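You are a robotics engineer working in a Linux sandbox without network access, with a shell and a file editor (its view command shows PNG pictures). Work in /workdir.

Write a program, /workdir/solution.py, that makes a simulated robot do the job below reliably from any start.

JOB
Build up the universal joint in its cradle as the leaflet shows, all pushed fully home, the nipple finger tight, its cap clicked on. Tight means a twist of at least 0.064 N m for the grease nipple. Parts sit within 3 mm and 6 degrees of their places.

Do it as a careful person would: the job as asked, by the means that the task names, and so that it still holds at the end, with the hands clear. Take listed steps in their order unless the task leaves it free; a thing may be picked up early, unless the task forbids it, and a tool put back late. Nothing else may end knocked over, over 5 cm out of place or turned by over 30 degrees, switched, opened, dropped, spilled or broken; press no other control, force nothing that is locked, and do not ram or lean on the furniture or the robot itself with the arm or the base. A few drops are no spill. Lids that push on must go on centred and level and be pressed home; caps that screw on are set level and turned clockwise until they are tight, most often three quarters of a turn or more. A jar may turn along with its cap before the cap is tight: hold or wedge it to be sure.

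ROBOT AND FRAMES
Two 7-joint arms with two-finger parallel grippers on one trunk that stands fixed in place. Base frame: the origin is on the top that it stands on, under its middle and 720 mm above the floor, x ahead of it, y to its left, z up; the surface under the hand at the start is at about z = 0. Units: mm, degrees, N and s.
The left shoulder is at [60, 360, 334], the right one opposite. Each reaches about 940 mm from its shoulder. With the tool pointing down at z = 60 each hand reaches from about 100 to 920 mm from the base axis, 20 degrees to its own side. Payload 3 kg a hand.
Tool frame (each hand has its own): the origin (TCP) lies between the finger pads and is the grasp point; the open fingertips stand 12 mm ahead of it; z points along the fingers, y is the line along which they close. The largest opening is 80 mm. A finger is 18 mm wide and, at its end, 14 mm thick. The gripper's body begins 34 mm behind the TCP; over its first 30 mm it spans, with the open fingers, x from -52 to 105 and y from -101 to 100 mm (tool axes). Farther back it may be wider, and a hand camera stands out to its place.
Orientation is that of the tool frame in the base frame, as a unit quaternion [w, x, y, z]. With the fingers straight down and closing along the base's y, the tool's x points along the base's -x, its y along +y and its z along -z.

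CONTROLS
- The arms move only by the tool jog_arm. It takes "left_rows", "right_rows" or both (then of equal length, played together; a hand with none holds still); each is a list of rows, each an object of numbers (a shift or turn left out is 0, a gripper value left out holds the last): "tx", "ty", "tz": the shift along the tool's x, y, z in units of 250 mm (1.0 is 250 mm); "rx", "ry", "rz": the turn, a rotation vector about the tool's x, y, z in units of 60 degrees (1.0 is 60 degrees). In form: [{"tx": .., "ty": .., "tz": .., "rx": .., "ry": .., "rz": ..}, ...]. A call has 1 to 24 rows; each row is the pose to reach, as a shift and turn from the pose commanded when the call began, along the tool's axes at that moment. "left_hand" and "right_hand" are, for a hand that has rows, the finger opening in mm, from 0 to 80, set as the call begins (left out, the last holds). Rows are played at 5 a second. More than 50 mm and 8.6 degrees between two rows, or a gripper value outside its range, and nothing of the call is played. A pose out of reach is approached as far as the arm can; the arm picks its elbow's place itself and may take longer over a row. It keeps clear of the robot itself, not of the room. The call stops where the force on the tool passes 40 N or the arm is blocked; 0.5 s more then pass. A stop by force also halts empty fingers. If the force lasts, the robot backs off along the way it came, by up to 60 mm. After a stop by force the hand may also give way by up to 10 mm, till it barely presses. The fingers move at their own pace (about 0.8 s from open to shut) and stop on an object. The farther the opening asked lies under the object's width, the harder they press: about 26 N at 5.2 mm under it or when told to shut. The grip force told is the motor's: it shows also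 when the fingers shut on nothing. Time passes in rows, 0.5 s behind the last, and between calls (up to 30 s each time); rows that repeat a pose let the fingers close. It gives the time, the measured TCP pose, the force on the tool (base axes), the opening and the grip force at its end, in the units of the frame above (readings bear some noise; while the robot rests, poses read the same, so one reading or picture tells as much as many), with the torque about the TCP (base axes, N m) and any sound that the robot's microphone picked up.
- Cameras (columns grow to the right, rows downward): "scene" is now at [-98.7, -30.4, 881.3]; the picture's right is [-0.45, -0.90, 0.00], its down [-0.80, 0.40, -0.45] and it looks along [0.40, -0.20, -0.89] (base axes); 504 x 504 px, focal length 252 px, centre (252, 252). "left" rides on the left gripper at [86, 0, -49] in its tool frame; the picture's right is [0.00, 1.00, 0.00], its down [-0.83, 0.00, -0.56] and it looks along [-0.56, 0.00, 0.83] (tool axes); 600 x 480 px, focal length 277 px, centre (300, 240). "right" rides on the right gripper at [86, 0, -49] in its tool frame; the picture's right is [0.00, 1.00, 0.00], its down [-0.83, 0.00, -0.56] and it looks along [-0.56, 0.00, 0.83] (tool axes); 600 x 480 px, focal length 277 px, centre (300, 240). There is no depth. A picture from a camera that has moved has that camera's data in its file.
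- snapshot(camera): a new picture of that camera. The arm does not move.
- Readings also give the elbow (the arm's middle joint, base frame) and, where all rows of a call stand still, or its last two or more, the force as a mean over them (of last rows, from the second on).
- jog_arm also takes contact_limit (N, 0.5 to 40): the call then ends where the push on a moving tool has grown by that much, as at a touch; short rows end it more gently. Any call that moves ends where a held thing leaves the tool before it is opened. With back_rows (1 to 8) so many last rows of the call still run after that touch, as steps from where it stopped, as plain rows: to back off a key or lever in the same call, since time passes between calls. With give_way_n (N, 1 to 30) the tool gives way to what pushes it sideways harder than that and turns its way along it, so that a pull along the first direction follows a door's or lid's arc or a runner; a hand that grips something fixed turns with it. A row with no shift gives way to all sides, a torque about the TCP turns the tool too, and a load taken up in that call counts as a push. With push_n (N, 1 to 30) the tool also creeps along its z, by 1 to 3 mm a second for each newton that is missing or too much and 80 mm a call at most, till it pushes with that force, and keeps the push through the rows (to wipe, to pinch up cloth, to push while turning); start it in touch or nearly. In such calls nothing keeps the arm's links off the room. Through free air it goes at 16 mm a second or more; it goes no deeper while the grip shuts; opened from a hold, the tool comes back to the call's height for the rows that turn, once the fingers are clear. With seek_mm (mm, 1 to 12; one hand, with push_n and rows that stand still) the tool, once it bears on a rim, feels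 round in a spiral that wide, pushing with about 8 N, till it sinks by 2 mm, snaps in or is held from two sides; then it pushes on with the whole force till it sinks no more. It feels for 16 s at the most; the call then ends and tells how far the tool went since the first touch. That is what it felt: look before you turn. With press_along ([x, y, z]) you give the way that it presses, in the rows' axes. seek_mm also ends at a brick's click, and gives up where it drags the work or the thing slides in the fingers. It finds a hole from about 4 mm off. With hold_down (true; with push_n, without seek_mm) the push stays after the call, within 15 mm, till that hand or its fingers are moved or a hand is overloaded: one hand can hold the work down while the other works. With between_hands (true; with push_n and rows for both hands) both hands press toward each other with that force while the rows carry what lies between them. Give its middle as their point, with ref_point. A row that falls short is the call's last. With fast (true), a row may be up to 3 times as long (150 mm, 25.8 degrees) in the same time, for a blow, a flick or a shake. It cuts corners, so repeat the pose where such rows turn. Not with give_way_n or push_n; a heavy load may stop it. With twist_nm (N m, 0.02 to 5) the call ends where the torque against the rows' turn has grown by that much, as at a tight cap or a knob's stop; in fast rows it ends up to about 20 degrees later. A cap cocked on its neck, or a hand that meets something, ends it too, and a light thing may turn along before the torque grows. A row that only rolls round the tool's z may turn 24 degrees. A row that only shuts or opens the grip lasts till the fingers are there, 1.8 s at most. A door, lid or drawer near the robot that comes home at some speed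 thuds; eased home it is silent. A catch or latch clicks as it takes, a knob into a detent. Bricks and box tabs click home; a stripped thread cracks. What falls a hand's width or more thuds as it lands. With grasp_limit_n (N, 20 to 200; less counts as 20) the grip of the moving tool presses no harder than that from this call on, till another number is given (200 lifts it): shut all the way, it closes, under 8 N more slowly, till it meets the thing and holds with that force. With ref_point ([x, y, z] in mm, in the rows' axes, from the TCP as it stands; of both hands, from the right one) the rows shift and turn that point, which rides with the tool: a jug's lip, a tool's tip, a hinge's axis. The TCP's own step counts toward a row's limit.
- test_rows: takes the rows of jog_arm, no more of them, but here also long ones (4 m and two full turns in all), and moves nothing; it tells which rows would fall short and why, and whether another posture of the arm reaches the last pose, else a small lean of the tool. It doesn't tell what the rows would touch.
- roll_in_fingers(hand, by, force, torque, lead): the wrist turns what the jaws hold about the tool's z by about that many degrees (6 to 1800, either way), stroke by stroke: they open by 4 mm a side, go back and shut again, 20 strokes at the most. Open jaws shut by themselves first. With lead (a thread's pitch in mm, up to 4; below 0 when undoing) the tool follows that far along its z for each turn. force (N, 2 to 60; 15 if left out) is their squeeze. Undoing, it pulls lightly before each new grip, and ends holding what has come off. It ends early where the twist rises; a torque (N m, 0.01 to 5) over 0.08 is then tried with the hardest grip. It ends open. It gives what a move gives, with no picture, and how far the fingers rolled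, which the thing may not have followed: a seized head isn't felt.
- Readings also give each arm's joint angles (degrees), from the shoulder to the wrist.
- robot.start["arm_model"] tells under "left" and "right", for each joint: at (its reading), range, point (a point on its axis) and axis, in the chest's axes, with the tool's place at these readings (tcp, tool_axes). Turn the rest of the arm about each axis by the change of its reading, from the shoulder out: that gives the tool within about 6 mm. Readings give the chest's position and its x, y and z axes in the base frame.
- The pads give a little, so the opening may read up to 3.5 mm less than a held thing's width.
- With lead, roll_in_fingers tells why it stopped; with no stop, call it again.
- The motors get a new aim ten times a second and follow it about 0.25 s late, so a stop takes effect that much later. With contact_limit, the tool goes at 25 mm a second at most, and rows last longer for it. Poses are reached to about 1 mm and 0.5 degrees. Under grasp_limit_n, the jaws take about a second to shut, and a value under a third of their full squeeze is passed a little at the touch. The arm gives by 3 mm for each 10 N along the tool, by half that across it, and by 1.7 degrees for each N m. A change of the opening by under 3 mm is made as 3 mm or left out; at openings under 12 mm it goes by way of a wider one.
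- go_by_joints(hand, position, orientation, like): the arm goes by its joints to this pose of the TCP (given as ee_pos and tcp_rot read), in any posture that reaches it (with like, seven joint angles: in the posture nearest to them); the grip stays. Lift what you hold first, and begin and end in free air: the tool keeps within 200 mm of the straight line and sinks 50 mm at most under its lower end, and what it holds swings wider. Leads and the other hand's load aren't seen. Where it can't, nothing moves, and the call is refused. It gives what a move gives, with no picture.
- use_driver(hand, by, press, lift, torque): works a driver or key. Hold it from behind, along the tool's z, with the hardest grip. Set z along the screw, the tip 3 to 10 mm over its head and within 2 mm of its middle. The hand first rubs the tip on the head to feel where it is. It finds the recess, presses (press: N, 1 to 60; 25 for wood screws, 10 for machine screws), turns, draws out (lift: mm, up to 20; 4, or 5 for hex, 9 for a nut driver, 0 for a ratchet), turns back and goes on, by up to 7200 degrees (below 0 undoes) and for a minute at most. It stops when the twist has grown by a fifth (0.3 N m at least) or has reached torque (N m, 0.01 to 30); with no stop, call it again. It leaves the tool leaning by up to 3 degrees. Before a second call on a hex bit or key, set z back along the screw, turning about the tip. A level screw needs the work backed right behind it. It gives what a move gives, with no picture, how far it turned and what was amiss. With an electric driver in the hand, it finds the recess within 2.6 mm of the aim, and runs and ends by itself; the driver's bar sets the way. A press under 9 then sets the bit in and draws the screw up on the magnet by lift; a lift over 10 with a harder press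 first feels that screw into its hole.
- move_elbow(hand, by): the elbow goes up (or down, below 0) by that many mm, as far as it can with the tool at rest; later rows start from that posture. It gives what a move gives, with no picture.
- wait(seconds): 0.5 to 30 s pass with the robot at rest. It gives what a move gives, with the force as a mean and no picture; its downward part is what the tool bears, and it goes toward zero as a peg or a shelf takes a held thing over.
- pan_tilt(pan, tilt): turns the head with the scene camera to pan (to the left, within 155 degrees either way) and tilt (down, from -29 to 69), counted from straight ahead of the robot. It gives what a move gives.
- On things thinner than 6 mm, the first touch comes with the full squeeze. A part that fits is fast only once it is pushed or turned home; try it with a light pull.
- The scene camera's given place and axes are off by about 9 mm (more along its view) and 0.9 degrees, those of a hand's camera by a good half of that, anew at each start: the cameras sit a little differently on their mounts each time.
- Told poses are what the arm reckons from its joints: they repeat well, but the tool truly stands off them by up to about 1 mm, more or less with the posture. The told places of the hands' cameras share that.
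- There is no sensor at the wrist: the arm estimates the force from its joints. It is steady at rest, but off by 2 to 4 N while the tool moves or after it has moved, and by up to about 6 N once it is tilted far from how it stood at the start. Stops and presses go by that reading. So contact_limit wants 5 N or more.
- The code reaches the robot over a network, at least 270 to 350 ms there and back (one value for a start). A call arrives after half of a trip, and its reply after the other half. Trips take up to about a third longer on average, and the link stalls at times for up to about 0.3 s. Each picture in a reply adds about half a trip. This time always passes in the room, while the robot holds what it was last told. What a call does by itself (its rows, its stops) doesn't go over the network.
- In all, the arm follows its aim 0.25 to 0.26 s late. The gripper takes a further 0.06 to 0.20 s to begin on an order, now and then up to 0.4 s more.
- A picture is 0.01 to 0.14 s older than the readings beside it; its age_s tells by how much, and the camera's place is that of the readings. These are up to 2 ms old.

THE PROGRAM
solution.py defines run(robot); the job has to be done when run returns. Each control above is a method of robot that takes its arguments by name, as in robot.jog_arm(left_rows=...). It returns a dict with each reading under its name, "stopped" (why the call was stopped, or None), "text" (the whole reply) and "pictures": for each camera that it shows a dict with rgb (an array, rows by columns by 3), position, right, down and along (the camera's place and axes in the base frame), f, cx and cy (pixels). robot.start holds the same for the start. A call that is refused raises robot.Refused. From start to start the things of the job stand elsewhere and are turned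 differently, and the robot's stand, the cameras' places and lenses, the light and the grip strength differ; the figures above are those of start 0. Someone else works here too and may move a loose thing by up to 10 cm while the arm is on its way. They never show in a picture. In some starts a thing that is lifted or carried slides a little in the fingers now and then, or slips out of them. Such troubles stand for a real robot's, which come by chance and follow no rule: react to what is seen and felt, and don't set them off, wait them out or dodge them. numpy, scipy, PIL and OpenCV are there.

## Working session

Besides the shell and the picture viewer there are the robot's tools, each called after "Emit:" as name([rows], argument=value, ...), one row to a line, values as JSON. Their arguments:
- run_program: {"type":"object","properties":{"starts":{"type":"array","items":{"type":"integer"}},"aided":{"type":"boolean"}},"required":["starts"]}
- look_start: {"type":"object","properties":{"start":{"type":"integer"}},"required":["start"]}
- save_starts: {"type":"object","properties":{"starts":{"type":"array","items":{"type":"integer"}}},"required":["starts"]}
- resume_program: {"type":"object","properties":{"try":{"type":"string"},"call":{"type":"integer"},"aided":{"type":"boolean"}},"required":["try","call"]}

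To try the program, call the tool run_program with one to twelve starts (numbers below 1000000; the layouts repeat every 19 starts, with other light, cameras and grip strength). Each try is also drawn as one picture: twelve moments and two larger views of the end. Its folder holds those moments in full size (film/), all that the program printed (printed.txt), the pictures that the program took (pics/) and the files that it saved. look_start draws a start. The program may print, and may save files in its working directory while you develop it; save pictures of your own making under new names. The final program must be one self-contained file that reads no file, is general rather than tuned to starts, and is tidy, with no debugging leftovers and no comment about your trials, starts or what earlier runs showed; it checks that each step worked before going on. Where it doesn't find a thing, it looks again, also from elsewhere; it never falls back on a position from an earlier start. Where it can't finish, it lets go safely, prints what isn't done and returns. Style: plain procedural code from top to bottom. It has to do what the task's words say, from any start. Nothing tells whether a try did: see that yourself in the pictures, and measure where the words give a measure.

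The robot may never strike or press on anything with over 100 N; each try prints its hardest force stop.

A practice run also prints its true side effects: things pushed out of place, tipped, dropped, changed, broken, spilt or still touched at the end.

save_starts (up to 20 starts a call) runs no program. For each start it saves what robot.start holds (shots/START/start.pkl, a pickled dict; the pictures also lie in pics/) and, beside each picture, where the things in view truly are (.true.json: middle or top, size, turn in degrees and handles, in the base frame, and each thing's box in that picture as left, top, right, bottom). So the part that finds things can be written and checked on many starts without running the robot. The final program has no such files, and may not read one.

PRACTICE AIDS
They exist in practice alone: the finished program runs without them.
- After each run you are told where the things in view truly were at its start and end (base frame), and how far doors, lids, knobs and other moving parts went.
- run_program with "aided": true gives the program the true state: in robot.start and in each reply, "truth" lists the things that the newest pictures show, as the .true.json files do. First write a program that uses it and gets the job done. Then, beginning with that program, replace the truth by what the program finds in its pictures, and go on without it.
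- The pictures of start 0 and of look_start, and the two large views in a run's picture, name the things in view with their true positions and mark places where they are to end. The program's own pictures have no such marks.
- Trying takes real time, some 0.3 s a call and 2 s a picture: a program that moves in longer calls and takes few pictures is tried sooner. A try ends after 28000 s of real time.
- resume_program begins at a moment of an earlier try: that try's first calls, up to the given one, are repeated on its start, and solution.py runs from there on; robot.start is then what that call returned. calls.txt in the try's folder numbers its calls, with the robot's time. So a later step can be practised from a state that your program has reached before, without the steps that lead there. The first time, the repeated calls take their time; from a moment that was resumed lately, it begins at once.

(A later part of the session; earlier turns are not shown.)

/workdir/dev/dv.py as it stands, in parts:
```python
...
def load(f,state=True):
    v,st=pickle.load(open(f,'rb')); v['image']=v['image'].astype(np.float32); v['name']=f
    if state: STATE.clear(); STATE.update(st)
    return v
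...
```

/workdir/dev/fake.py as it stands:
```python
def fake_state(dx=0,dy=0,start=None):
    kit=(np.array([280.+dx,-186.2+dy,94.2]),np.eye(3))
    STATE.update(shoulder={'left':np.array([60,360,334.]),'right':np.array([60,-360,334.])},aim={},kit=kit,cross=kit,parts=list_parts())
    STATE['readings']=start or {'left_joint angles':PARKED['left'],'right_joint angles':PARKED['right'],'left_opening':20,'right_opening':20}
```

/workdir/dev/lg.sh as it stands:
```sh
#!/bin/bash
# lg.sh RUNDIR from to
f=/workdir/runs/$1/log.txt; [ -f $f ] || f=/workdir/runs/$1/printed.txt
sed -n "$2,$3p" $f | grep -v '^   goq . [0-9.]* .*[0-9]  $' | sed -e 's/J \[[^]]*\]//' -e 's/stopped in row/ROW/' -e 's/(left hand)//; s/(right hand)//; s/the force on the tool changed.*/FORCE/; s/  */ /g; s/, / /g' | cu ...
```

View /workdir/m1.png

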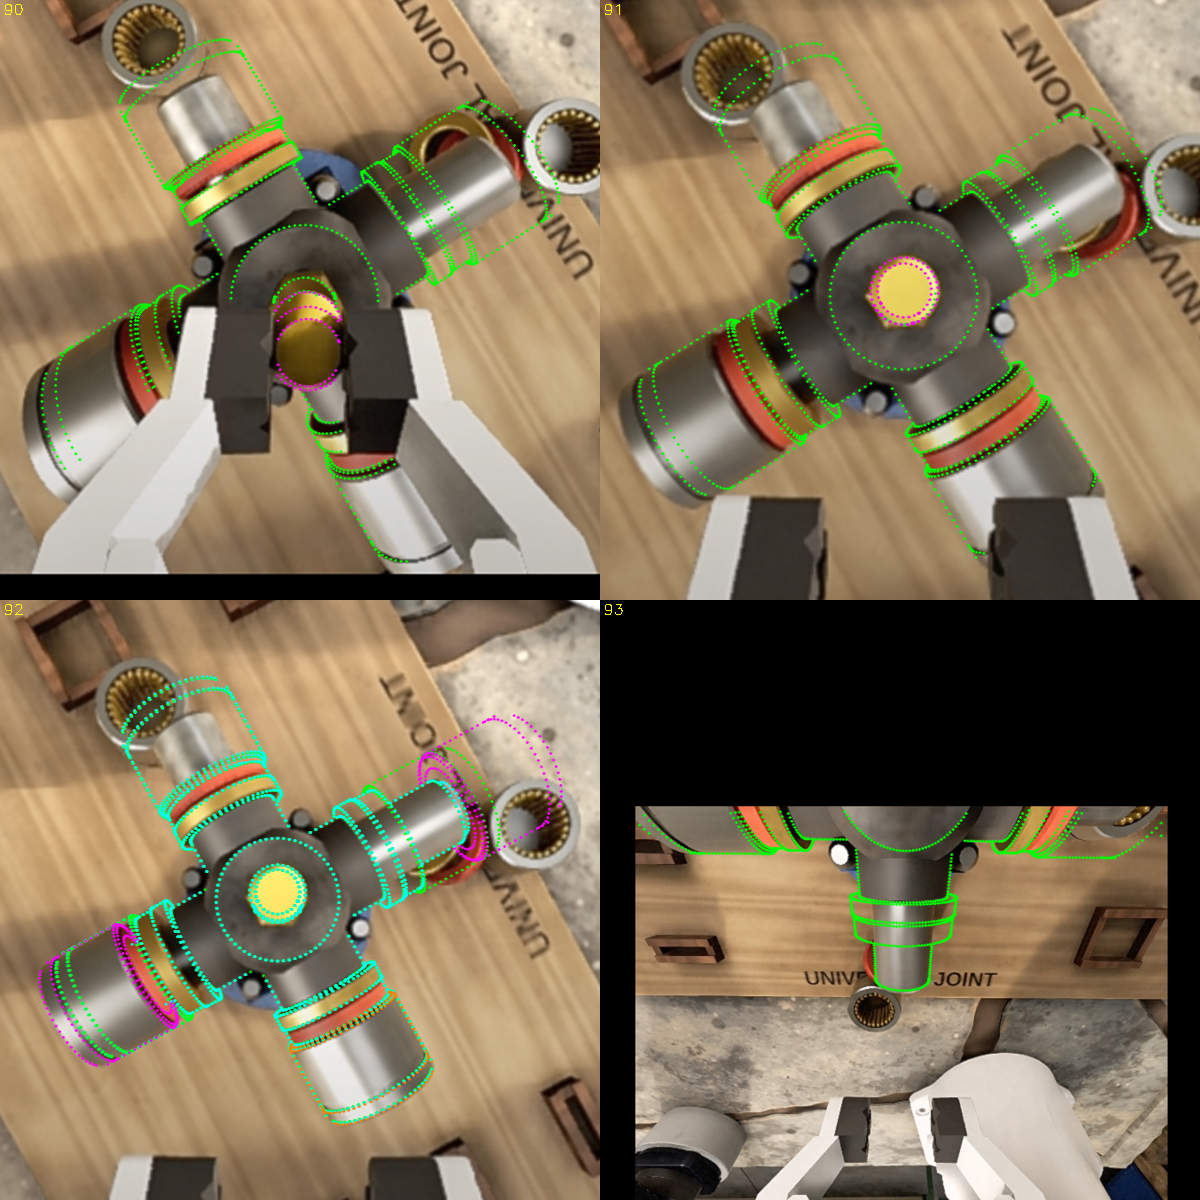

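```bash
cd /workdir; for p in "34 236" "34 266" "34 330" "28 139" "28 206" "30 171"; do set -- $p; echo "== $1"; dev/lg.sh 025_start$1 $(($2-12)) $2 150 | grep 'seated\|resting\|taken\|pushed\|LOST' | tail -3; done
python3 - <<'EOF'
import re,glob,collections,numpy as np
D=collections.defaultdict(list)
for f in glob.glob('/workdir/runs/025_*/printed.txt'):
    for l in open(f):
        m=re.match(r'\s+(seated|resting) v(\d+) (dust ring|seal|cup|nipple|cap) .*support ([\d.]+) contrast ([-\d.]+)',l)
        if m: D[m[1],m[3]].append((float(m[4]),float(m[5]),f.split('_start')[1][:2]+':'+m[2]))
for k,v in sorted(D.items()):
    print(k,len(v),'support',[(a,c) for a,b,c in sorted(v)[:6]],'\n     contrast',[(b,c) for a,b,c in sorted(v,key=lambda t:t[1])[:7]] if k[1]!='cup' else '')
EOF
```

```text
== 34
 resting v40 seal [254.54 -57.52 32.61] [0.02 0.02 0.01] [ 1. 0.01 -0. ] support 0.78 contrast 0.47
LOST seal [0. 1. 0.] 309.2
== 34
 resting v45 seal [312.22 -54.39 32.81] [-0.15 2.45 -0. ] [ 1. 0. -0.01] support 0.90 contrast 0.48
LOST seal [1. 0. 0.] 341.9
== 34
 resting v53 seal [369.93 -54.35 33. ] [0.29 0.51 0.04] [ 1. -0. -0.02] support 0.83 contrast 0.48
LOST seal [-0. -1. -0.] 423.8
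== 28
 pushed to 33.5 [ 4.4 -0.6 -0.9]
 seated v26 dust ring [1. 0. 0.] 32.85 tilt 0.3 support 0.82 contrast 0.23
LOST dust ring [1. 0. 0.] 189.2
== 28
 seated v37 dust ring [-0. -1. -0.] 33.42 tilt 0.3 support 0.81 contrast 0.48
 seated v37 dust ring [0. 1. 0.] 33.24 tilt 0.7 support 0.95 contrast 0.24
LOST dust ring [0. 1. 0.] 262.7
== 30
 pushed to 32.67 [ 1.1 -1.3 2.9]
 seated v32 dust ring [-0. -1. -0.] 33.92 tilt 0.6 support 0.87 contrast 0.25
LOST dust ring [-0. -1. -0.] 242.1
('resting', 'cap') 11 support [(0.68, '30:94'), (0.78, '26:84'), (0.8, '23:92'), (0.81, '35:84'), (0.82, '28:93'), (0.84, '32:84')] 
     contrast [(0.59, '35:84'), (0.61, '23:92'), (0.76, '21:88'), (0.82, '30:94'), (0.89, '32:84'), (0.89, '34:86'), (0.93, '26:84')]
('resting', 'cup') 58 support [(0.55, '26:59'), (0.64, '19:61'), (0.67, '23:75'), (0.68, '21:63'), (0.68, '22:61'), (0.68, '29:69')] 
     contrast 
('resting', 'dust ring') 48 support [(0.76, '34:21'), (0.8, '29:19'), (0.85, '33:28'), (0.85, '28:21'), (0.86, '23:25'), (0.86, '29:14')] 
     contrast [(0.72, '32:21'), (0.76, '21:25'), (0.76, '30:21'), (0.77, '32:15'), (0.77, '21:31'), (0.77, '19:21'), (0.78, '21:13')]
('resting', 'nipple') 11 support [(0.78, '22:78'), (0.81, '26:76'), (0.83, '33:79'), (0.87, '32:76'), (0.88, '19:84'), (0.89, '30:86')] 
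     contrast [(0.59, '30:86'), (0.68, '33:79'), (0.71, '35:76'), (0.83, '19:84'), (0.88, '28:85'), (0.92, '34:78'), (0.93, '32:76')]
('resting', 'seal') 51 support [(0.74, '26:46'), (0.76, '26:52'), (0.78, '34:40'), (0.81, '26:40'), (0.82, '26:34'), (0.83, '34:53')] 
     contrast [(0.47, '34:40'), (0.48, '34:45'), (0.48, '34:53'), (0.52, '34:50'), (0.53, '30:56'), (0.54, '32:40'), (0.54, '21:44')]
('seated', 'cap') 12 support [(0.6, '19:95'), (0.72, '32:87'), (0.77, '23:95'), (0.78, '35:87'), (0.79, '30:99'), (0.8, '33:90')] 
     contrast [(0.68, '35:87'), (0.69, '22:89'), (0.72, '33:90'), (0.89, '30:99'), (0.9, '23:97'), (0.98, '21:91'), (1.0, '32:87')]
('seated', 'cup') 213 support [(0.34, '23:103'), (0.36, '21:94'), (0.39, '30:100'), (0.41, '23:98'), (0.45, '21:111'), (0.47, '21:106')] 
     contrast 
('seated', 'dust ring') 134 support [(0.52, '21:106'), (0.55, '34:32'), (0.61, '34:14'), (0.65, '34:12'), (0.69, '23:36'), (0.69, '34:30')] 
     contrast [(-0.05, '21:106'), (0.23, '28:26'), (0.24, '28:37'), (0.25, '32:26'), (0.25, '30:32'), (0.28, '32:33'), (0.28, '21:37')]
('seated', 'nipple') 33 support [(0.66, '34:84'), (0.68, '22:81'), (0.77, '26:80'), (0.78, '35:80'), (0.81, '34:82'), (0.81, '33:83')] 
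     contrast [(0.69, '26:82'), (0.75, '23:90'), (0.77, '28:89'), (0.81, '23:87'), (0.85, '19:90'), (0.85, '33:85'), (0.86, '32:80')]
('seated', 'seal') 140 support [(0.42, '26:43'), (0.56, '29:60'), (0.58, '19:60'), (0.59, '23:62'), (0.61, '21:101'), (0.62, '19:47')] 
     contrast [(0.07, '21:101'), (0.4, '26:57'), (0.4, '19:39'), (0.4, '22:41'), (0.41, '32:39'), (0.41, '19:59'), (0.41, '22:59')]
```

```bash
cd /workdir; cat runs/025_*/printed.txt | grep 'taken to' | awk '{print int($3)}' | sort -n | uniq -c | tr '\n' ';'; echo; for s in 21 23 34 19 22 26 28 29 30 32 33 35; do echo -n "$s: "; grep -c 'STEP' runs/025_start$s/printed.txt | tr '\n' ' '; grep 'stopped in row\|out of reach\|stroke refused' runs/025_start$s/printed.txt | grep -v snap | awk '{printf "%s%s@%s ", $1,$2,$3} END {print ""}'; done; grep -h 'held v.*\(ring\|seal\) \(223\|[0-9][0-9][0-9]\)' runs/025_*/printed.txt | cut -c1-90 | head -40;  python3 dev/show.py 025:33 3 500 21 22 23 zoom
```

```text
      2 27;      9 28;      1 31;      2 32;      4 33;      3 34;      1 41;      2 52;     17 53;     46 54;     20 55;      5 56;     40 57;      3 58;      1 60;      1 62;      1 63;      1 64;      1 75;      1 78;
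21: 42 jogl@380.7 jogr@673.4 
23: 44 jogl@295.1 jogl@413.9 jogl@510.4 jogr@631.7 jogr@743.5 jogl@969.7 jogl@1040.5 
34: 39 jogl@136.6 jogl@234.3 jogl@395.6 jogr@525.5 jogr@541.1 jogr@635.1 jogr@795.8 
19: 41 jogl@233.5 jogl@361.8 jogl@461.0 jogl@535.7 jogl@552.3 jogl@599.4 jogl@688.3 
22: 38 jogl@217.1 jogl@253.1 jogl@360.8 jogl@460.9 jogl@576.8 jogl@670.1 
26: 38 jogl@242.2 jogl@349.9 jogl@452.3 jogl@565.1 
28: 39 jogl@136.9 jogl@385.0 jogr@606.6 jogr@639.3 jogr@674.1 
29: 39 jogl@90.5 jogl@206.6 jogl@244.4 jogl@260.8 jogl@274.5 jogl@389.9 jogl@461.6 jogl@484.5 jogl@492.5 jogl@502.1 jogl@510.6 jogl@518.5 jogl@528.4 jogl@535.8 jogl@544.0 jogl@557.4 jogl@569.4 jogl@579.9 jogl@588.2 jogl@601.6 jogl@613.0 
30: 44 jogl@236.1 jogl@362.9 jogl@461.0 jogr@517.3 jogr@606.3 jogr@706.1 jogl@938.4 
32: 37 jogl@234.6 jogl@339.9 jogl@439.2 jogr@564.5 jogr@633.2 
33: 40 jogl@162.4 jogl@266.3 jogl@380.0 jogl@477.6 jogr@644.6 
35: 37 jogl@56.6 jogl@222.4 jogl@434.0 jogl@511.8 jogl@526.7 jogl@630.7 
   held v29 dust ring 223 [-1.03  0.    1.48] 0.55 [0.19 0.09]
   held v29 dust ring 983 [ 1.88  0.   -3.09] 0.73 [0.2  0.09]
   held v32 dust ring 223 [-1.6  -0.    1.43] 1.0 [0.21 0.1 ]
   held v28 dust ring 223 [0.59 0.   0.58] 0.39 [0.16 0.11]
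   held v28 dust ring 983 [0.59 0.   0.58] 0.39 [0.16 0.11]
   held v11 dust ring 223 [-0.45 -0.    0.54] 1.0 [0.15 0.11]
   held v11 dust ring 983 [-0.45 -0.    0.54] 1.0 [0.15 0.11]
   held v33 seal 223 [-1.16 -0.   -0.62] 0.88 [ 0.39 -0.08]
   held v55 seal 223 [-0.06 -0.    2.96] 1.0 [ 0.31 -0.05]
   held v45 seal 223 [0.52 0.   1.02] 0.88 [ 0.42 -0.04]
   held v22 dust ring 223 [2.87 0.   8.91] 1.0 [0.2 0.1]
   held v36 seal 223 [ 1.07 -0.    0.05] 0.29 [-0.07 -0.06]
   held v36 seal 983 [-4.47 -0.    1.02] 1.0 [ 0.41 -0.07]
   held v38 seal 223 [-0.1   0.    2.92] 1.0 [ 0.37 -0.02]
   held v23 dust ring 223 [ 1.57 -0.    1.05] 0.37 [0.18 0.11]
   held v23 dust ring 983 [ 2.01 -0.    0.5 ] 0.4 [0.18 0.11]
   held v51 seal 223 [-1.2  -0.   -0.66] 0.22 [0.22 0.  ]
   held v51 seal 983 [-2.81 -0.    0.26] 0.86 [0.37 0.02]
```

View /workdir/m1.png

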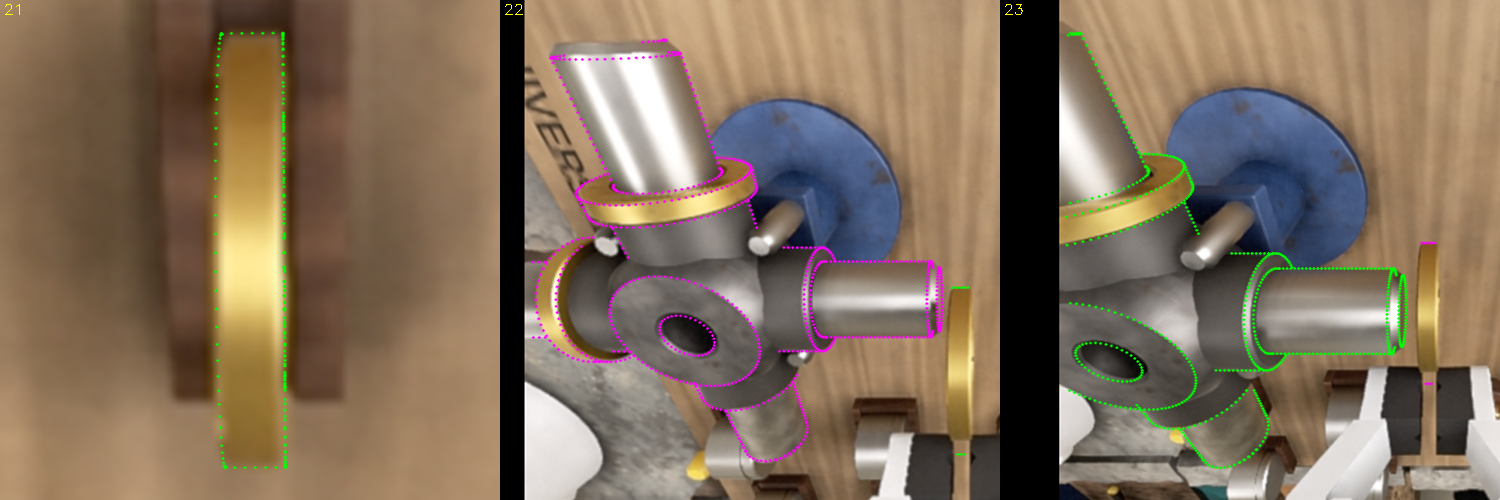

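```bash
cd /workdir; for s in 21 23 34 19 22 26 28 29 30 32 33 35; do echo "== $s grip $(grep -A1 -m1 'resting' runs/025_start$s/printed.txt >/dev/null; grep -m1 'op 4\.[0-9] [0-9][0-9]' runs/025_start$s/printed.txt | sed 's/.*op 4\.[0-9] //' | cut -c1-4)"; grep -h 'held v.*\(ring\|seal\) \(223\|983\)\|SLID' runs/025_start$s/printed.txt | sed 's/  */ /g' | cut -c1-70; grep -h 'taken to \(6\|7\|4\)' runs/025_start$s/printed.txt | tr '\n' ' '; done
```

```text
== 21 grip 29.6
== 23 grip 28.5
 held v32 dust ring 223 [-1.6 -0. 1.43] 1.0 [0.21 0.1 ]
 held v68 cup [-0.6 0.04 0.19] [-0. 9.8 0.1] SLID 0.78
== 34 grip 36.8
 held v23 dust ring 223 [ 1.57 -0. 1.05] 0.37 [0.18 0.11]
 held v23 dust ring 983 [ 2.01 -0. 0.5 ] 0.4 [0.18 0.11]
 held v51 seal 223 [-1.2 -0. -0.66] 0.22 [0.22 0. ]
 held v51 seal 983 [-2.81 -0. 0.26] 0.86 [0.37 0.02]
 held v64 cup [-2.35 0.02 1.46] [ 0.1 0.2 -0.1] SLID 0.95
 held v70 cup [-2.17 -0.05 2.01] [ 0. -0.1 -0. ] SLID 0.9
 held v88 cap [3.39 0.11 3.91] [ 0. -7.3 0. ] SLID 0.8
 held v89 cap [-3.98 -0.06 -3.2 ] [ 0. 15.1 0. ] SLID 0.84
   taken to 60.8     taken to 75.07     taken to 41.73  == 19 grip 37.4
 held v68 cup [-2.94 -0.18 2.5 ] [-0.1 0.3 -0.4] SLID 0.88
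 held v74 cup [-2.48 -0.02 2.25] [0. 2.9 0.1] SLID 0.93
   taken to 78.35  == 22 grip 36.7
 held v29 dust ring 223 [-1.03 0. 1.48] 0.55 [0.19 0.09]
 held v29 dust ring 983 [ 1.88 0. -3.09] 0.73 [0.2 0.09]
   taken to 64.93  == 26 grip 28.7
 held v28 dust ring 223 [0.59 0. 0.58] 0.39 [0.16 0.11]
 held v28 dust ring 983 [0.59 0. 0.58] 0.39 [0.16 0.11]
== 28 grip 39.0
 held v11 dust ring 223 [-0.45 -0. 0.54] 1.0 [0.15 0.11]
 held v11 dust ring 983 [-0.45 -0. 0.54] 1.0 [0.15 0.11]
== 29 grip 32.5
 held v33 seal 223 [-1.16 -0. -0.62] 0.88 [ 0.39 -0.08]
 held v55 seal 223 [-0.06 -0. 2.96] 1.0 [ 0.31 -0.05]
   taken to 63.67     taken to 62.68  == 30 grip 24.5
 held v45 seal 223 [0.52 0. 1.02] 0.88 [ 0.42 -0.04]
 held v76 cup [-2.28 -0.05 1.32] [-0.1 -0.7 -0.4] SLID 0.93
== 32 grip 37.9
== 33 grip 40.8
 held v22 dust ring 223 [2.87 0. 8.91] 1.0 [0.2 0.1]
 held v36 seal 223 [ 1.07 -0. 0.05] 0.29 [-0.07 -0.06]
 held v36 seal 983 [-4.47 -0. 1.02] 1.0 [ 0.41 -0.07]
 held v38 seal 223 [-0.1 0. 2.92] 1.0 [ 0.37 -0.02]
== 35 grip 36.7
```

```bash
cd /workdir; for s in 34 19; do echo == $s; grep -n 'held v.* cup\|resting.*cup\|taken to [57][2-9]' runs/025_start$s/printed.txt | tail -17 | sed 's/  */ /g' | cut -c1-95 | grep -v 'taken to 5[4-8]'; done; grep -A4 'held v88 cap' runs/025_start34/printed.txt | cut -c1-120; python3 dev/show.py 025:34 4 400 63 64 65 66 zoom; cp m1.png m2.png; python3 dev/show.py 025:19 4 400 67 68 69 70 zoom;  python3 -c "
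from PIL import Image
a=Image.open('/workdir/m2.png');b=Image.open('/workdir/m1.png');c=Image.new('RGB',(max(a.width,b.width),a.height+b.height));c.paste(a,(0,0));c.paste(b,(0,a.height));c.save('/workdir/m1.png')"
```

```text
== 34
384: held v61 cup [-0.38 0.07 0.13] [ 0. -0.2 -0.1] 0.93
400: resting v63 cup [ 263.77 -514.92 34.98] [ 0.06 -0.02 -0.01] [ 1. -0.01 -0. ] support 0.81 
410: held v64 cup [-2.35 0.02 1.46] [ 0.1 0.2 -0.1] SLID 0.95
414: held v65 cup [ 0.09 0.05 -0.08] [ 0. -0. -0.] 0.94
416: taken to 75.07 
422: held v66 cup [-0.05 -0. 0.09] [-0. 0.1 0. ] 0.91
426: held v67 cup [ 0.03 0.01 -0.06] [ 0. -0.1 -0. ] 0.95
436: resting v69 cup [ 348.75 -433.8 34.9 ] [-1.04 1.16 0.01] [ 1. 0.01 -0.01] support 0.77 con
443: held v70 cup [-2.17 -0.05 2.01] [ 0. -0.1 -0. ] SLID 0.9
447: held v71 cup [ 0.08 -0.04 -0.05] [-0. -0. 0.] 0.9
456: resting v73 cup [ 348.86 -514.23 34.91] [-0.53 0.25 -0.03] [1. 0. 0.03] support 0.71 contr
463: held v74 cup [-0.5 -0.02 1.92] [-0. -0.6 0.1] 0.76
467: held v75 cup [-0.65 -0.06 0.31] [-0.1 -0.5 0.2] 0.77
== 19
362: held v63 cup [-0.2 -0.09 0.2 ] [-0.1 0.2 0.1] 0.83
372: resting v65 cup [ 218.14 -334.5 34.79] [2.67 0.94 0.03] [ 1. -0.01 0.01] support 0.71 cont
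381: held v66 cup [ 0.55 0.08 -0.13] [ 0. -0.8 0. ] 0.52
385: held v67 cup [ 0.52 0.14 -0.34] [-0. -0.4 -0. ] 0.75
387: taken to 78.35 
393: held v68 cup [-2.94 -0.18 2.5 ] [-0.1 0.3 -0.4] SLID 0.88
397: held v69 cup [ 0.11 -0.23 0.97] [0.1 3.8 0.1] 0.86
418: resting v73 cup [ 217.62 -414.04 34.82] [3.09 0.99 0.01] [ 1. 0.01 -0. ] support 0.72 cont
426: held v74 cup [-2.48 -0.02 2.25] [0. 2.9 0.1] SLID 0.93
430: held v75 cup [-0.27 -0.02 0.13] [ 0. -0. 0.1] 0.78
451: resting v79 cup [ 301.47 -414.54 34.81] [1.58 0.76 0.02] [ 1. -0.01 -0.01] support 0.72 co
458: held v80 cup [-0.55 -0. 0.44] [-0. -0.2 0.1] 0.81
462: held v81 cup [-0.74 0.02 0.39] [ 0. -0. -0.5] 0.8
   held v88 cap [3.39 0.11 3.91] [ 0.  -7.3  0. ] SLID 0.8
   jog r 795.8 [342.1, -288.8, 144.7] e [1.3, 0.3, 13.7, 0.4] F [-1.4, -0.2, 3.1] op 12.8 37.2 J [57, 8, -52, 145, 21, 7
   taken to 41.73 
   jog r 797.0 [340.2, -289.3, 149.8] e [-0.5, -0.2, -0.2, 0.3] F [-1.2, -0.5, 0.0] op 12.8 37.1 J [57, 6, -52, 146, 19,
   jog r 798.8 [382.5, -301.4, 190.9] e [-0.9, -0.3, 0.4, 0.2] F [-2.7, 0.6, 0.2] op 12.8 36.8 J [55, 7, -53, 137, 17, 8
```

View /workdir/m1.png

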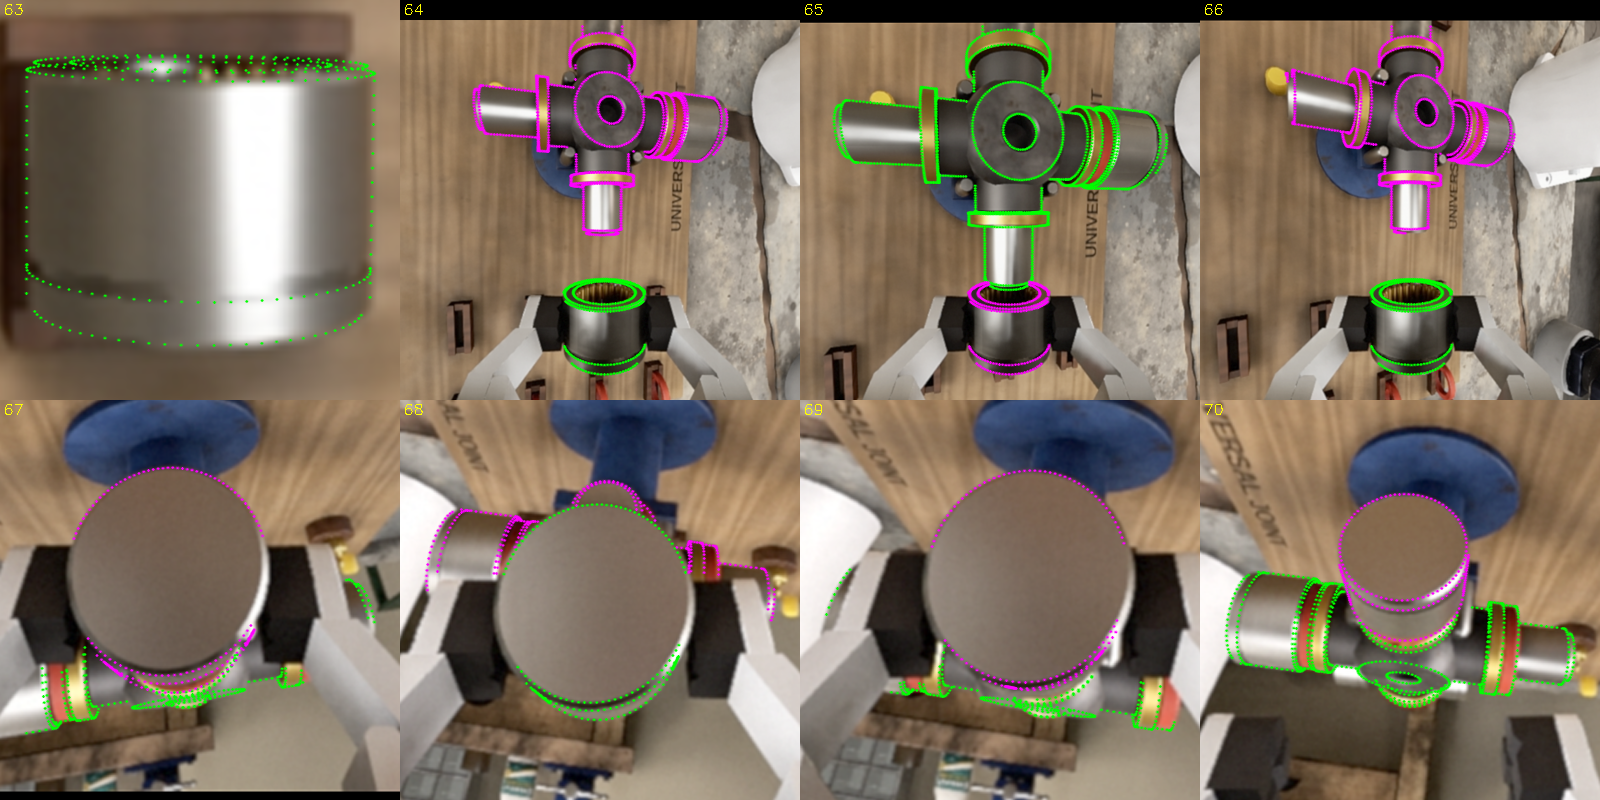

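```bash
cd /workdir; python3 - <<'EOF'
import re,glob,collections,numpy as np
D=collections.defaultdict(list)
for f in glob.glob('/workdir/runs/025_*/printed.txt'):
    cur=None
    for l in open(f):
        m=re.match(r'STEP (dust ring|seal|cup|nipple|cap) .* (left|right|kit|cross|None) ([\d.]+) calls',l)
        if m:
            cur=[] if m[2] in('left','right') else None
            if cur is not None: D[m[1]].append(cur)
        m=re.match(r'\s+goq . ([\d.]+) \[([-\d.]+), ([-\d.]+), ([-\d.]+)\]',l)
        if m and cur is not None: cur.append([float(m[k]) for k in (2,3,4)])
        if 'held v' in l: cur=None
for k,v in D.items():
    v=[np.array(x) for x in v if x]
    print(k,len(v),'hops',np.bincount([len(x) for x in v]),'max z',np.percentile([x[:,2].max() for x in v],[10,25,50,75,90,100]).round(),'max x',np.percentile([x[:,0].max() for x in v],[50,75,90,100]).round())
EOF
grep -h 'stopped in row' runs/025_start32/printed.txt | grep -v snap | sed -e 's/J \[[^]]*\]//' | cut -c1-120; grep -B3 -A2 'jog l 234.6' runs/025_start32/printed.txt | cut -c1-110
```

```text
dust ring 47 hops [ 0 23 24] max z [140. 141. 246. 296. 304. 310.] max x [402. 448. 467. 510.]
seal 50 hops [ 0 19 28  1  2] max z [140. 141. 247. 295. 304. 415.] max x [412. 459. 483. 513.]
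cup 48 hops [ 0 15 17  8  8] max z [126. 140. 230. 272. 296. 346.] max x [383. 445. 488. 519.]
nipple 11 hops [0 7 4] max z [175. 177. 178. 263. 264. 264.] max x [325. 516. 526. 527.]
cap 12 hops [0 3 8 0 1] max z [182. 186. 254. 306. 331. 343.] max x [425. 498. 504. 515.]
   jog l 234.6 [329.6, -280.9, 97.7] e [-0.2, -2.2, 0.2, 0.2] F [0.7, -0.9, -0.2] op 26.4 0.1    stopped in row 19 (left
   jog l 339.9 [331.1, -185.8, 97.7] e [0.2, 1.9, 0.0, 0.2] F [0.9, 0.6, 0.6] op 26.4 0.0    stopped in row 18 (left han
   jog l 439.2 [329.3, -286.7, 97.8] e [-0.6, -2.2, 0.2, 0.2] F [-0.2, -2.1, 0.6] op 26.4 0.4    stopped in row 16 (left
   jog r 564.5 [384.2, -236.5, 100.0] e [2.9, -0.0, 0.2, 0.2] F [0.8, 0.3, -3.3] op 37.6 38.1    stopped in row 22 (righ
   jog r 633.2 [328.7, -236.3, 133.4] e [0.0, 0.1, 3.4, 0.2] F [2.2, -1.1, 0.2] op 14.1 37.7    stopped in row 9 (right 
   goq l 225.2 [330.6, -307.5, 137.7] e [0.2, 0.1, 0.0, 0.2] F [-2.0, -1.7, 0.4] op 12.3 0.1 J [68, 43, 0, 84,
   cross v31 [ 329.32 -236.37   93.98] [0.01 0.09 0.58] 0.83
   jog l 229.7 [330.4, -307.3, 97.1] e [0.3, 0.5, -0.4, 0.2] F [0.7, -0.6, -0.6] op 26.4 0.1 J [68, 47, 0, 84,
   jog l 234.6 [329.6, -280.9, 97.7] e [-0.2, -2.2, 0.2, 0.2] F [0.7, -0.9, -0.2] op 26.4 0.1 J [67, 42, 0, 92
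   pushed to 33.43 [ 0.7 -0.9 -0.2]
   jog l 236.8 [330.1, -285.1, 158.1] e [0.2, -0.2, 0.6, 0.3] F [1.5, -1.1, 0.1] op 26.4 0.0 J [67, 37, 0, 90,
```

```bash
cd /workdir; ls runs | tail -22 | tr '\n' ' '; tail -42 dev/x_probe2.py | cut -c1-200 | grep -v b64decode; for r in runs/023*; do cat $r/printed.txt | sed -e 's/J \[[^]]*\]//' -e 's/  */ /g' | cut -c1-150 | head -40; done
```

```text
018_start4 019_start3 020_start3 021_start3 022_start10 022_start2 022_start3 022_start4 023_start10 024_start10 025_start19 025_start21 025_start22 025_start23 025_start26 025_start28 025_start29 025_start30 025_start32 025_start33 025_start34 025_start35 import re
def run(robot):
    take_stock(robot.start); VERBOSE[0]=0
    STATE['kit']=STATE['cross']=(np.array([330,-186.2,94.2]),np.eye(3))
    hand='left'; park(robot,'right')
    for yaw,tilts in ((180,(18,21,24,27,30)),(0,(40,45,50,55))):
        R0=about(Y,tilts[1])@about(Z,yaw)@DOWN
        W=ways_to_play(hand,[(np.array([230,-300,160.]),R0),(np.array([230,-300,20.]),R0)])
        if not W: W=ways_to_play(hand,[(np.array([250,-280,180.]),R0)]*2)
        if not W or not travel(robot,hand,W[0][1]): print('no',hand,yaw); continue
        print(reading(hand,'joint angles'))
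        for tilt in tilts:
            for az in (-15,0,15,30,45):
                R=about(Z,az)@about(Y,tilt)@about(Z,yaw)@DOWN
                d=about(Z,az)@X; c=np.array([181.5,-317,17.])
                ds=np.r_[50,26-1.5*np.arange(23)]
                text=robot.test_rows(**{hand+'_rows':rows_to(hand,[(c+d*k,R) for k in ds])})['text']
                m=re.search(r'row (\d+): ([^;]*)',text)
                k=ds[int(m[1])-1] if m else None
                g=None
                if m:
                    Q=postures(hand,(c+d*k,R))
                    if len(Q): g=robot_gap(hand,link_frames(hand,Q),PARKED['right']).max().round()
                print(yaw,tilt,az,k,g,m[2] if m else '')
    # touch the table with the camera, and with the back of the hand
    for yaw,tilts in ((0,(0,40,48,55)),(180,(55,65,75))):
        for tilt in tilts:
            R=about(Z,90)@about(Y,-tilt)@about(Z,yaw)@DOWN
            top=(np.array([135,-20.,110]),R); low=(np.array([135,-20.,0]),R)
            best=None
            for h in HANDS:
                W=ways_to_play(h,[top,low])
                if W and (best is None or W[0][0]>best[0]): best=(W[0][0],h,W[0][1])
            if best is None: print('none',yaw,tilt); continue
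            h=best[1]
            if not(park(robot,other_hand(h)) and travel(robot,h,best[2])): print('no travel'); continue
            move(robot,h,((np.array([135,-20.,70]),R),10),opening=20)
            move(robot,h,(low,3),contact_limit=6)
            r=robot.wait(seconds=0.5); STATE['readings']=r
            print('touch',h,'camera x-axis z',R[2,0].round(2),tilt,tool_pose(h)[0],reading(h,'wrist_force'),reading(h,'moment'))
            STATE['aim'][h]=None; move(robot,h,(top,15))
 cross v1 [ 330.36 -235.31 93.17] [ 0.04 -0.09 -1. ] 0.61
 held v1 seal 1 [-0.02 0. -0.01] 1.0 [ 0.42 -0.04]
try -2 -2 8 0 real off [-1.8 -0.3 -1.8] to 61.6 off [-1.1 -0.2 -1.2] F [ 2.5 6.8 -0.6] False 121.1
 jog l 127.5 [268.6, -211.6, 99.1] e [-4.9, -0.1, -0.8, 0.4] F [-3.1, 1.4, -1.7] op 5.5 34.1 stopped in row 12 (left hand): the force on the tool chan
try -1 -2 8 0 real off [-1.1 -0.3 -2.1] to 62.3 off [-0.8 -0.1 -1.2] F [-0. 2.8 2.6] True 127.5
 jog l 132.9 [267.7, -212.3, 99.8] e [-5.8, 0.2, -0.1, 0.5] F [-2.7, 3.1, -2.4] op 5.5 34.2 stopped in row 10 (left hand): the force on the tool chang
try 0 -2 8 0 real off [ 0.4 -0.3 -2.6] to 63.0 off [-0.2 0.1 -1.8] F [0.7 2.2 0.3] True 132.9
 jog l 138.7 [268.0, -213.3, 99.9] e [-5.5, 0.2, -0.0, 0.6] F [-2.4, 0.4, -4.1] op 5.5 33.7 stopped in row 11 (left hand): the force on the tool chang
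try 1 -2 8 0 real off [ 1.2 0.6 -2.5] to 63.0 off [ 0.9 -0.2 -2. ] F [1. 1. 1.8] True 138.7
 jog l 144.2 [267.2, -213.8, 99.7] e [-6.3, 0.7, -0.2, 0.2] F [-2.6, 1.3, -0.7] op 5.5 33.9 stopped in row 10 (left hand): the force on the tool chang
try 2 -2 8 0 real off [ 2.1 0.3 -2.9] to 63.5 off [ 1.4 0.1 -1.7] F [ 0. 1. -0.6] True 144.2
try -2 -1 8 0 real off [-0.6 0. -2.1] to 61.7 off [-0.8 -0.1 -1.5] F [1.6 6.7 0.2] False 150.4
try -1 -1 8 0 real off [ 0.6 0.2 -1.9] to 58.9 off [-0.1 0. -1.3] F [0.7 3.8 1.8] False 156.6
try 0 -1 8 0 real off [ 0.6 0.7 -1.8] to 58.0 off [ 1. 0. -1.4] F [-0.9 4.2 3.1] False 162.9
 jog l 168.8 [267.2, -213.8, 99.3] e [-6.3, -0.3, 0.4, 0.2] F [1.6, 1.8, -1.7] op 5.5 33.9 stopped in row 10 (left hand): the force on the tool change
try 1 -1 8 0 real off [ 1.8 0.5 -2. ] to 63.6 off [ 1.4 -0. -1.4] F [1.2 0.1 0.7] True 168.8
try 2 -1 8 0 real off [ 2.6 -0.1 -1.3] to 57.5 off [ 1.9 0.2 -1.1] F [-2.5 2.3 2. ] False 174.7
 jog l 181.2 [269.2, -211.4, 98.3] e [-4.3, -0.9, 0.4, 0.5] F [-2.2, 2.5, -0.8] op 5.5 34.5 stopped in row 12 (left hand): the force on the tool chang
try -2 0 8 0 real off [-1. 0.2 -0.6] to 61.6 off [-1. 0. -0.6] F [ 0.1 2.1 -0.5] True 181.2
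 jog l 187.2 [269.3, -211.3, 98.7] e [-4.2, 0.2, 0.8, 0.2] F [-2.8, 1.9, -0.7] op 5.5 34.5 stopped in row 12 (left hand): the force on the tool change
try -1 0 8 0 real off [-1.3 0.4 0.1] to 61.5 off [-1.2 0. -0.7] F [0.7 2. 0. ] True 187.2
 jog l 192.7 [268.2, -212.1, 97.7] e [-5.3, 0.4, -0.2, 0.3] F [-1.6, 2.8, 0.6] op 5.5 34.2 stopped in row 10 (left hand): the force on the tool change
try 0 0 8 0 real off [-0.1 -0.2 0.4] to 62.6 off [-0.3 0. 0.2] F [-1.4 0.9 -0.9] True 192.7
 jog l 198.1 [267.5, -213.4, 98.0] e [-6.0, 0.1, 0.1, 0.2] F [-1.6, 2.6, 1.4] op 5.5 34.2 stopped in row 10 (left hand): the force on the tool changed
try 1 0 8 0 real off [1.7 0.3 0.6] to 63.2 off [ 1. 0. -0.] F [ 0.7 0.6 -1. ] True 198.1
 jog l 203.3 [266.3, -214.1, 97.8] e [-7.2, 0.4, -0.1, 0.3] F [-1.2, 2.6, 1.7] op 5.5 34.1 stopped in row 9 (left hand): the force on the tool changed
try 2 0 8 0 real off [2.7 0.5 0.5] to 64.5 off [1.7 0. 0.1] F [ 0.1 2.1 -0.9] True 203.3
 jog l 208.7 [267.3, -211.1, 96.7] e [-6.2, -0.6, -0.2, 0.2] F [-1.1, 2.0, 0.8] op 5.5 33.9 stopped in row 10 (left hand): the force on the tool chang
try -2 1 8 0 real off [-1.2 0. 1.6] to 63.6 off [-1.3 -0.1 1.2] F [-0.8 1.6 0.5] True 208.7
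 jog l 214.1 [267.5, -211.7, 97.1] e [-6.0, -0.2, 0.2, 0.3] F [-1.3, 0.6, 0.1] op 5.5 33.2 stopped in row 10 (left hand): the force on the tool change
try -1 1 8 0 real off [-0.9 0.6 1.5] to 63.2 off [-0.7 0.1 0.8] F [0.5 2.1 0.5] True 214.1
 jog l 219.6 [267.6, -211.9, 97.3] e [-5.9, 0.6, 0.4, 0.2] F [-0.4, 1.1, -0.3] op 5.5 34.0 stopped in row 10 (left hand): the force on the tool change
try 0 1 8 0 real off [-0.2 -0.2 0.9] to 63.3 off [-0.5 -0.1 0.6] F [-0.3 1.7 1. ] True 219.6
 jog l 224.6 [265.9, -213.5, 96.2] e [-7.6, 0.0, -0.7, 0.1] F [-0.8, 1.8, 0.3] op 5.5 34.4 stopped in row 8 (left hand): the force on the tool changed
try 1 1 8 0 real off [1.3 0.8 1.7] to 64.9 off [ 1.1 -0. 1.7] F [-0.9 1.2 -0.4] True 224.6
 jog l 229.4 [265.5, -214.5, 96.9] e [-8.0, 0.0, -0.0, 0.5] F [0.3, 0.4, 0.2] op 5.5 33.7 stopped in row 8 (left hand): the force on the tool changed 
try 2 1 8 0 real off [2.2 0.3 1.2] to 65.1 off [2.1 0.2 1. ] F [-0.1 0.6 0.6] True 229.4
 jog l 235.0 [267.4, -210.8, 96.8] e [-6.1, -0.3, 0.9, 0.5] F [0.6, 1.3, 0.7] op 5.5 33.9 stopped in row 11 (left hand): the force on the tool changed
try -2 2 8 0 real off [-1.5 -0.4 1.8] to 63.6 off [-1.6 -0.2 1.1] F [-0.6 -0.8 -1.9] True 235.0
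 jog l 240.1 [266.0, -211.1, 95.4] e [-7.5, 0.4, -0.5, 0.3] F [-0.5, 2.3, 0.8] op 5.5 34.0 stopped in row 8 (left hand): the force on the tool changed
```

```bash
cd /workdir; cat dev/dv.py | cut -c1-200; grep -h -A5 '^LOST' runs/025_start{21,23,26,29,30,33,35}/printed.txt | grep 'LOST\|lost view' | tr '\n' ' ' | sed 's/LOST/\nLOST/g; s/  */ /g'; grep -c . /dev/null; for s in 21 23 26 29 30 33 35; do echo -n "$s: "; grep 'lost view' runs/025_start$s/printed.txt | awk '{printf "%s ",$3}'; echo; done
```

```text
import sys,pickle,glob,time,os
for f in sorted(glob.glob('/workdir/src/[0-8]*.py'))+['/workdir/src/dev_helpers.py','/workdir/dev/fake.py']: exec(compile(open(f).read(),f,'exec'))
np.set_printoptions(precision=2,suppress=True,linewidth=200)
def old_view(f,h):
    p,r,t=pickle.load(open(f,'rb')); STATE['readings']=r; v=view_of(h,p); v['name']=f; return v
def start_offsets(s):
    st=pickle.load(open(f'/workdir/shots/{s}/start.pkl','rb')); STATE['readings']=st
    STATE['told offset']={h:compose(told_camera(st['pictures'][h]),inverse(NOMINAL_MOUNT))[0]-reading(h,'ee_pos') for h in HANDS}
    STATE['mount']={h:NOMINAL_MOUNT for h in HANDS};STATE['mount']['scene']=(np.zeros(3),np.eye(3)); return st
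def load(f,state=True):
    v,st=pickle.load(open(f,'rb')); v['image']=v['image'].astype(np.float32); v['name']=f
    if state: STATE.clear(); STATE.update(st)
    return v
def draw(v,*sets,sc=3,box=None,size=None,gam=.7,text=None):
    im=(255*(np.clip(v['image'],0,255)[:,:,::-1]/255.)**gam).astype(np.uint8)
    U=[project(v,P) for P in sets if len(P)]
    if box is None and size and U:
        c=(U[0].min(0)+U[0].max(0))/2; r=max((U[0].max(0)-U[0].min(0)).max()/2*1.25,25); box=[c[0]-r,c[1]-r,c[0]+r,c[1]+r]
    if box is None: box=[0,0,600,480]
    if size: sc=size/(box[2]-box[0])
    M=np.array([[sc,0,-box[0]*sc],[0,sc,-box[1]*sc]]); im=cv2.warpAffine(im,M,(round((box[2]-box[0])*sc),round((box[3]-box[1])*sc)),flags=cv2.INTER_CUBIC)
    for u,c in zip(U,((0,255,0),(255,0,255),(255,255,0))):
        for x,y in (u-box[:2])*sc: cv2.circle(im,(int(x*8),int(y*8)),7,c,-1,cv2.LINE_AA,3)
    cv2.putText(im,text or os.path.basename(v.get('name',''))[:-4],(3,12),0,.45,(0,255,255),1)
    return im
def sheet(ims,cols,name='/workdir/m1.png'):
    H=max(i.shape[0] for i in ims);W=max(i.shape[1] for i in ims); M=np.zeros(((len(ims)+cols-1)//cols*H,cols*W,3),np.uint8)
    for k,i in enumerate(ims): M[k//cols*H:k//cols*H+i.shape[0],k%cols*W:k%cols*W+i.shape[1]]=i
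    cv2.imwrite(name,M)

LOST cup [-1. -0. -0.] 874.9 lost view 96 
LOST seal [-1. -0. -0.] 920.0 lost view 103 
LOST dust ring [-1. -0. -0.] 947.7 lost view 108 
LOST cup [-0. -1. -0.] 991.6 lost view 105 
LOST cap [0. 0. 1.] 801.0 lost view 86 
LOST dust ring [-1. -0. -0.] 58.6 lost view 11 
LOST dust ring [0. 1. 0.] 93.7 lost view 16 
LOST seal [1. 0. 0.] 393.0 lost view 51 
LOST dust ring [-0. -1. -0.] 242.1 lost view 34 
LOST cup [0. 1. 0.] 951.8 lost view 102 
LOST dust ring [1. 0. 0.] 167.7 lost view 25 
LOST dust ring [-1. -0. -0.] 65.3 lost view 11 
LOST dust ring [0. 1. 0.] 110.0 lost view 16 0
21: 96 97 98 103 104 105 108 109 110 
23: 105 106 107 
26: 86 87 88 
29: 11 12 13 16 17 18 51 52 53 
30: 34 35 36 102 103 104 
33: 25 26 27 
35: 11 12 13 16 17 18 
```

```bash
cd /workdir; python3 - <<'EOF'
import json,glob,collections,numpy as np
D=collections.defaultdict(set);P=collections.defaultdict(list)
for s in glob.glob('shots/*'):
    T={}
    for f in glob.glob(s+'/pics/*.true.json'):
        j=json.load(open(f)); j=j if isinstance(j,list) else j.get('things',j)
        for t in j: T[t['name'],tuple(t.get('centre') or t.get('top') or ())]=t
    c=[k[1] for k in T if 'cross' in k[0]]
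    if not c: continue
    for (n,p),t in T.items():
        D[n].add(tuple(np.round(t.get('size',[0])))); P[n].append(np.array(p)-c[0])
for n in D:
    p=np.array(P[n]); print(n,len(p),sorted(D[n])[:2],'x',p[:,0].min(),p[:,0].max(),'y',p[:,1].min(),p[:,1].max())
EOF
```

```text
dust ring 23 [(np.float64(36.0), np.float64(36.0), np.float64(5.0))] x -75.0 99.0 y 149.0 149.0
rubber seal 20 [(np.float64(35.0), np.float64(35.0), np.float64(6.0))] x -75.0 99.0 y 228.0 229.0
needle cup 25 [(np.float64(38.0), np.float64(38.0), np.float64(27.0))] x -65.0 20.0 y -229.0 -149.0
grease nipple 7 [(np.float64(17.0), np.float64(15.0), np.float64(26.0))] x 105.0 105.0 y -150.0 -150.0
dust cap 6 [(np.float64(14.0), np.float64(14.0), np.float64(14.0))] x 60.0 169.0 y -248.0 26.0
lorry joint cross 7 [(np.float64(128.0), np.float64(128.0), np.float64(34.0))] x 0.0 0.0 y 0.0 0.0
new filter element 5 [(np.float64(52.0), np.float64(52.0), np.float64(70.0))] x 90.0 90.0 y 352.0 352.0
leaflet 4 [(np.float64(420.0), np.float64(193.0), np.float64(265.0))] x 470.0 493.0 y 215.0 247.0
pebble 8 [(np.float64(16.0), np.float64(14.0), np.float64(9.0)), (np.float64(20.0), np.float64(16.0), np.float64(10.0))] x 320.0 325.0 y 159.0 220.0
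wing nut 3 [(np.float64(49.0), np.float64(21.0), np.float64(24.0))] x 20.0 20.0 y 527.0 527.0
filter cover 2 [(np.float64(80.0), np.float64(80.0), np.float64(69.0))] x 20.0 20.0 y 527.0 527.0
scrap tin 1 [(np.float64(110.0), np.float64(100.0), np.float64(35.0))] x -40.0 -40.0 y 352.0 352.0
copper washer 1 [(np.float64(30.0), np.float64(29.0), np.float64(5.0))] x 20.0 20.0 y 527.0 527.0
```

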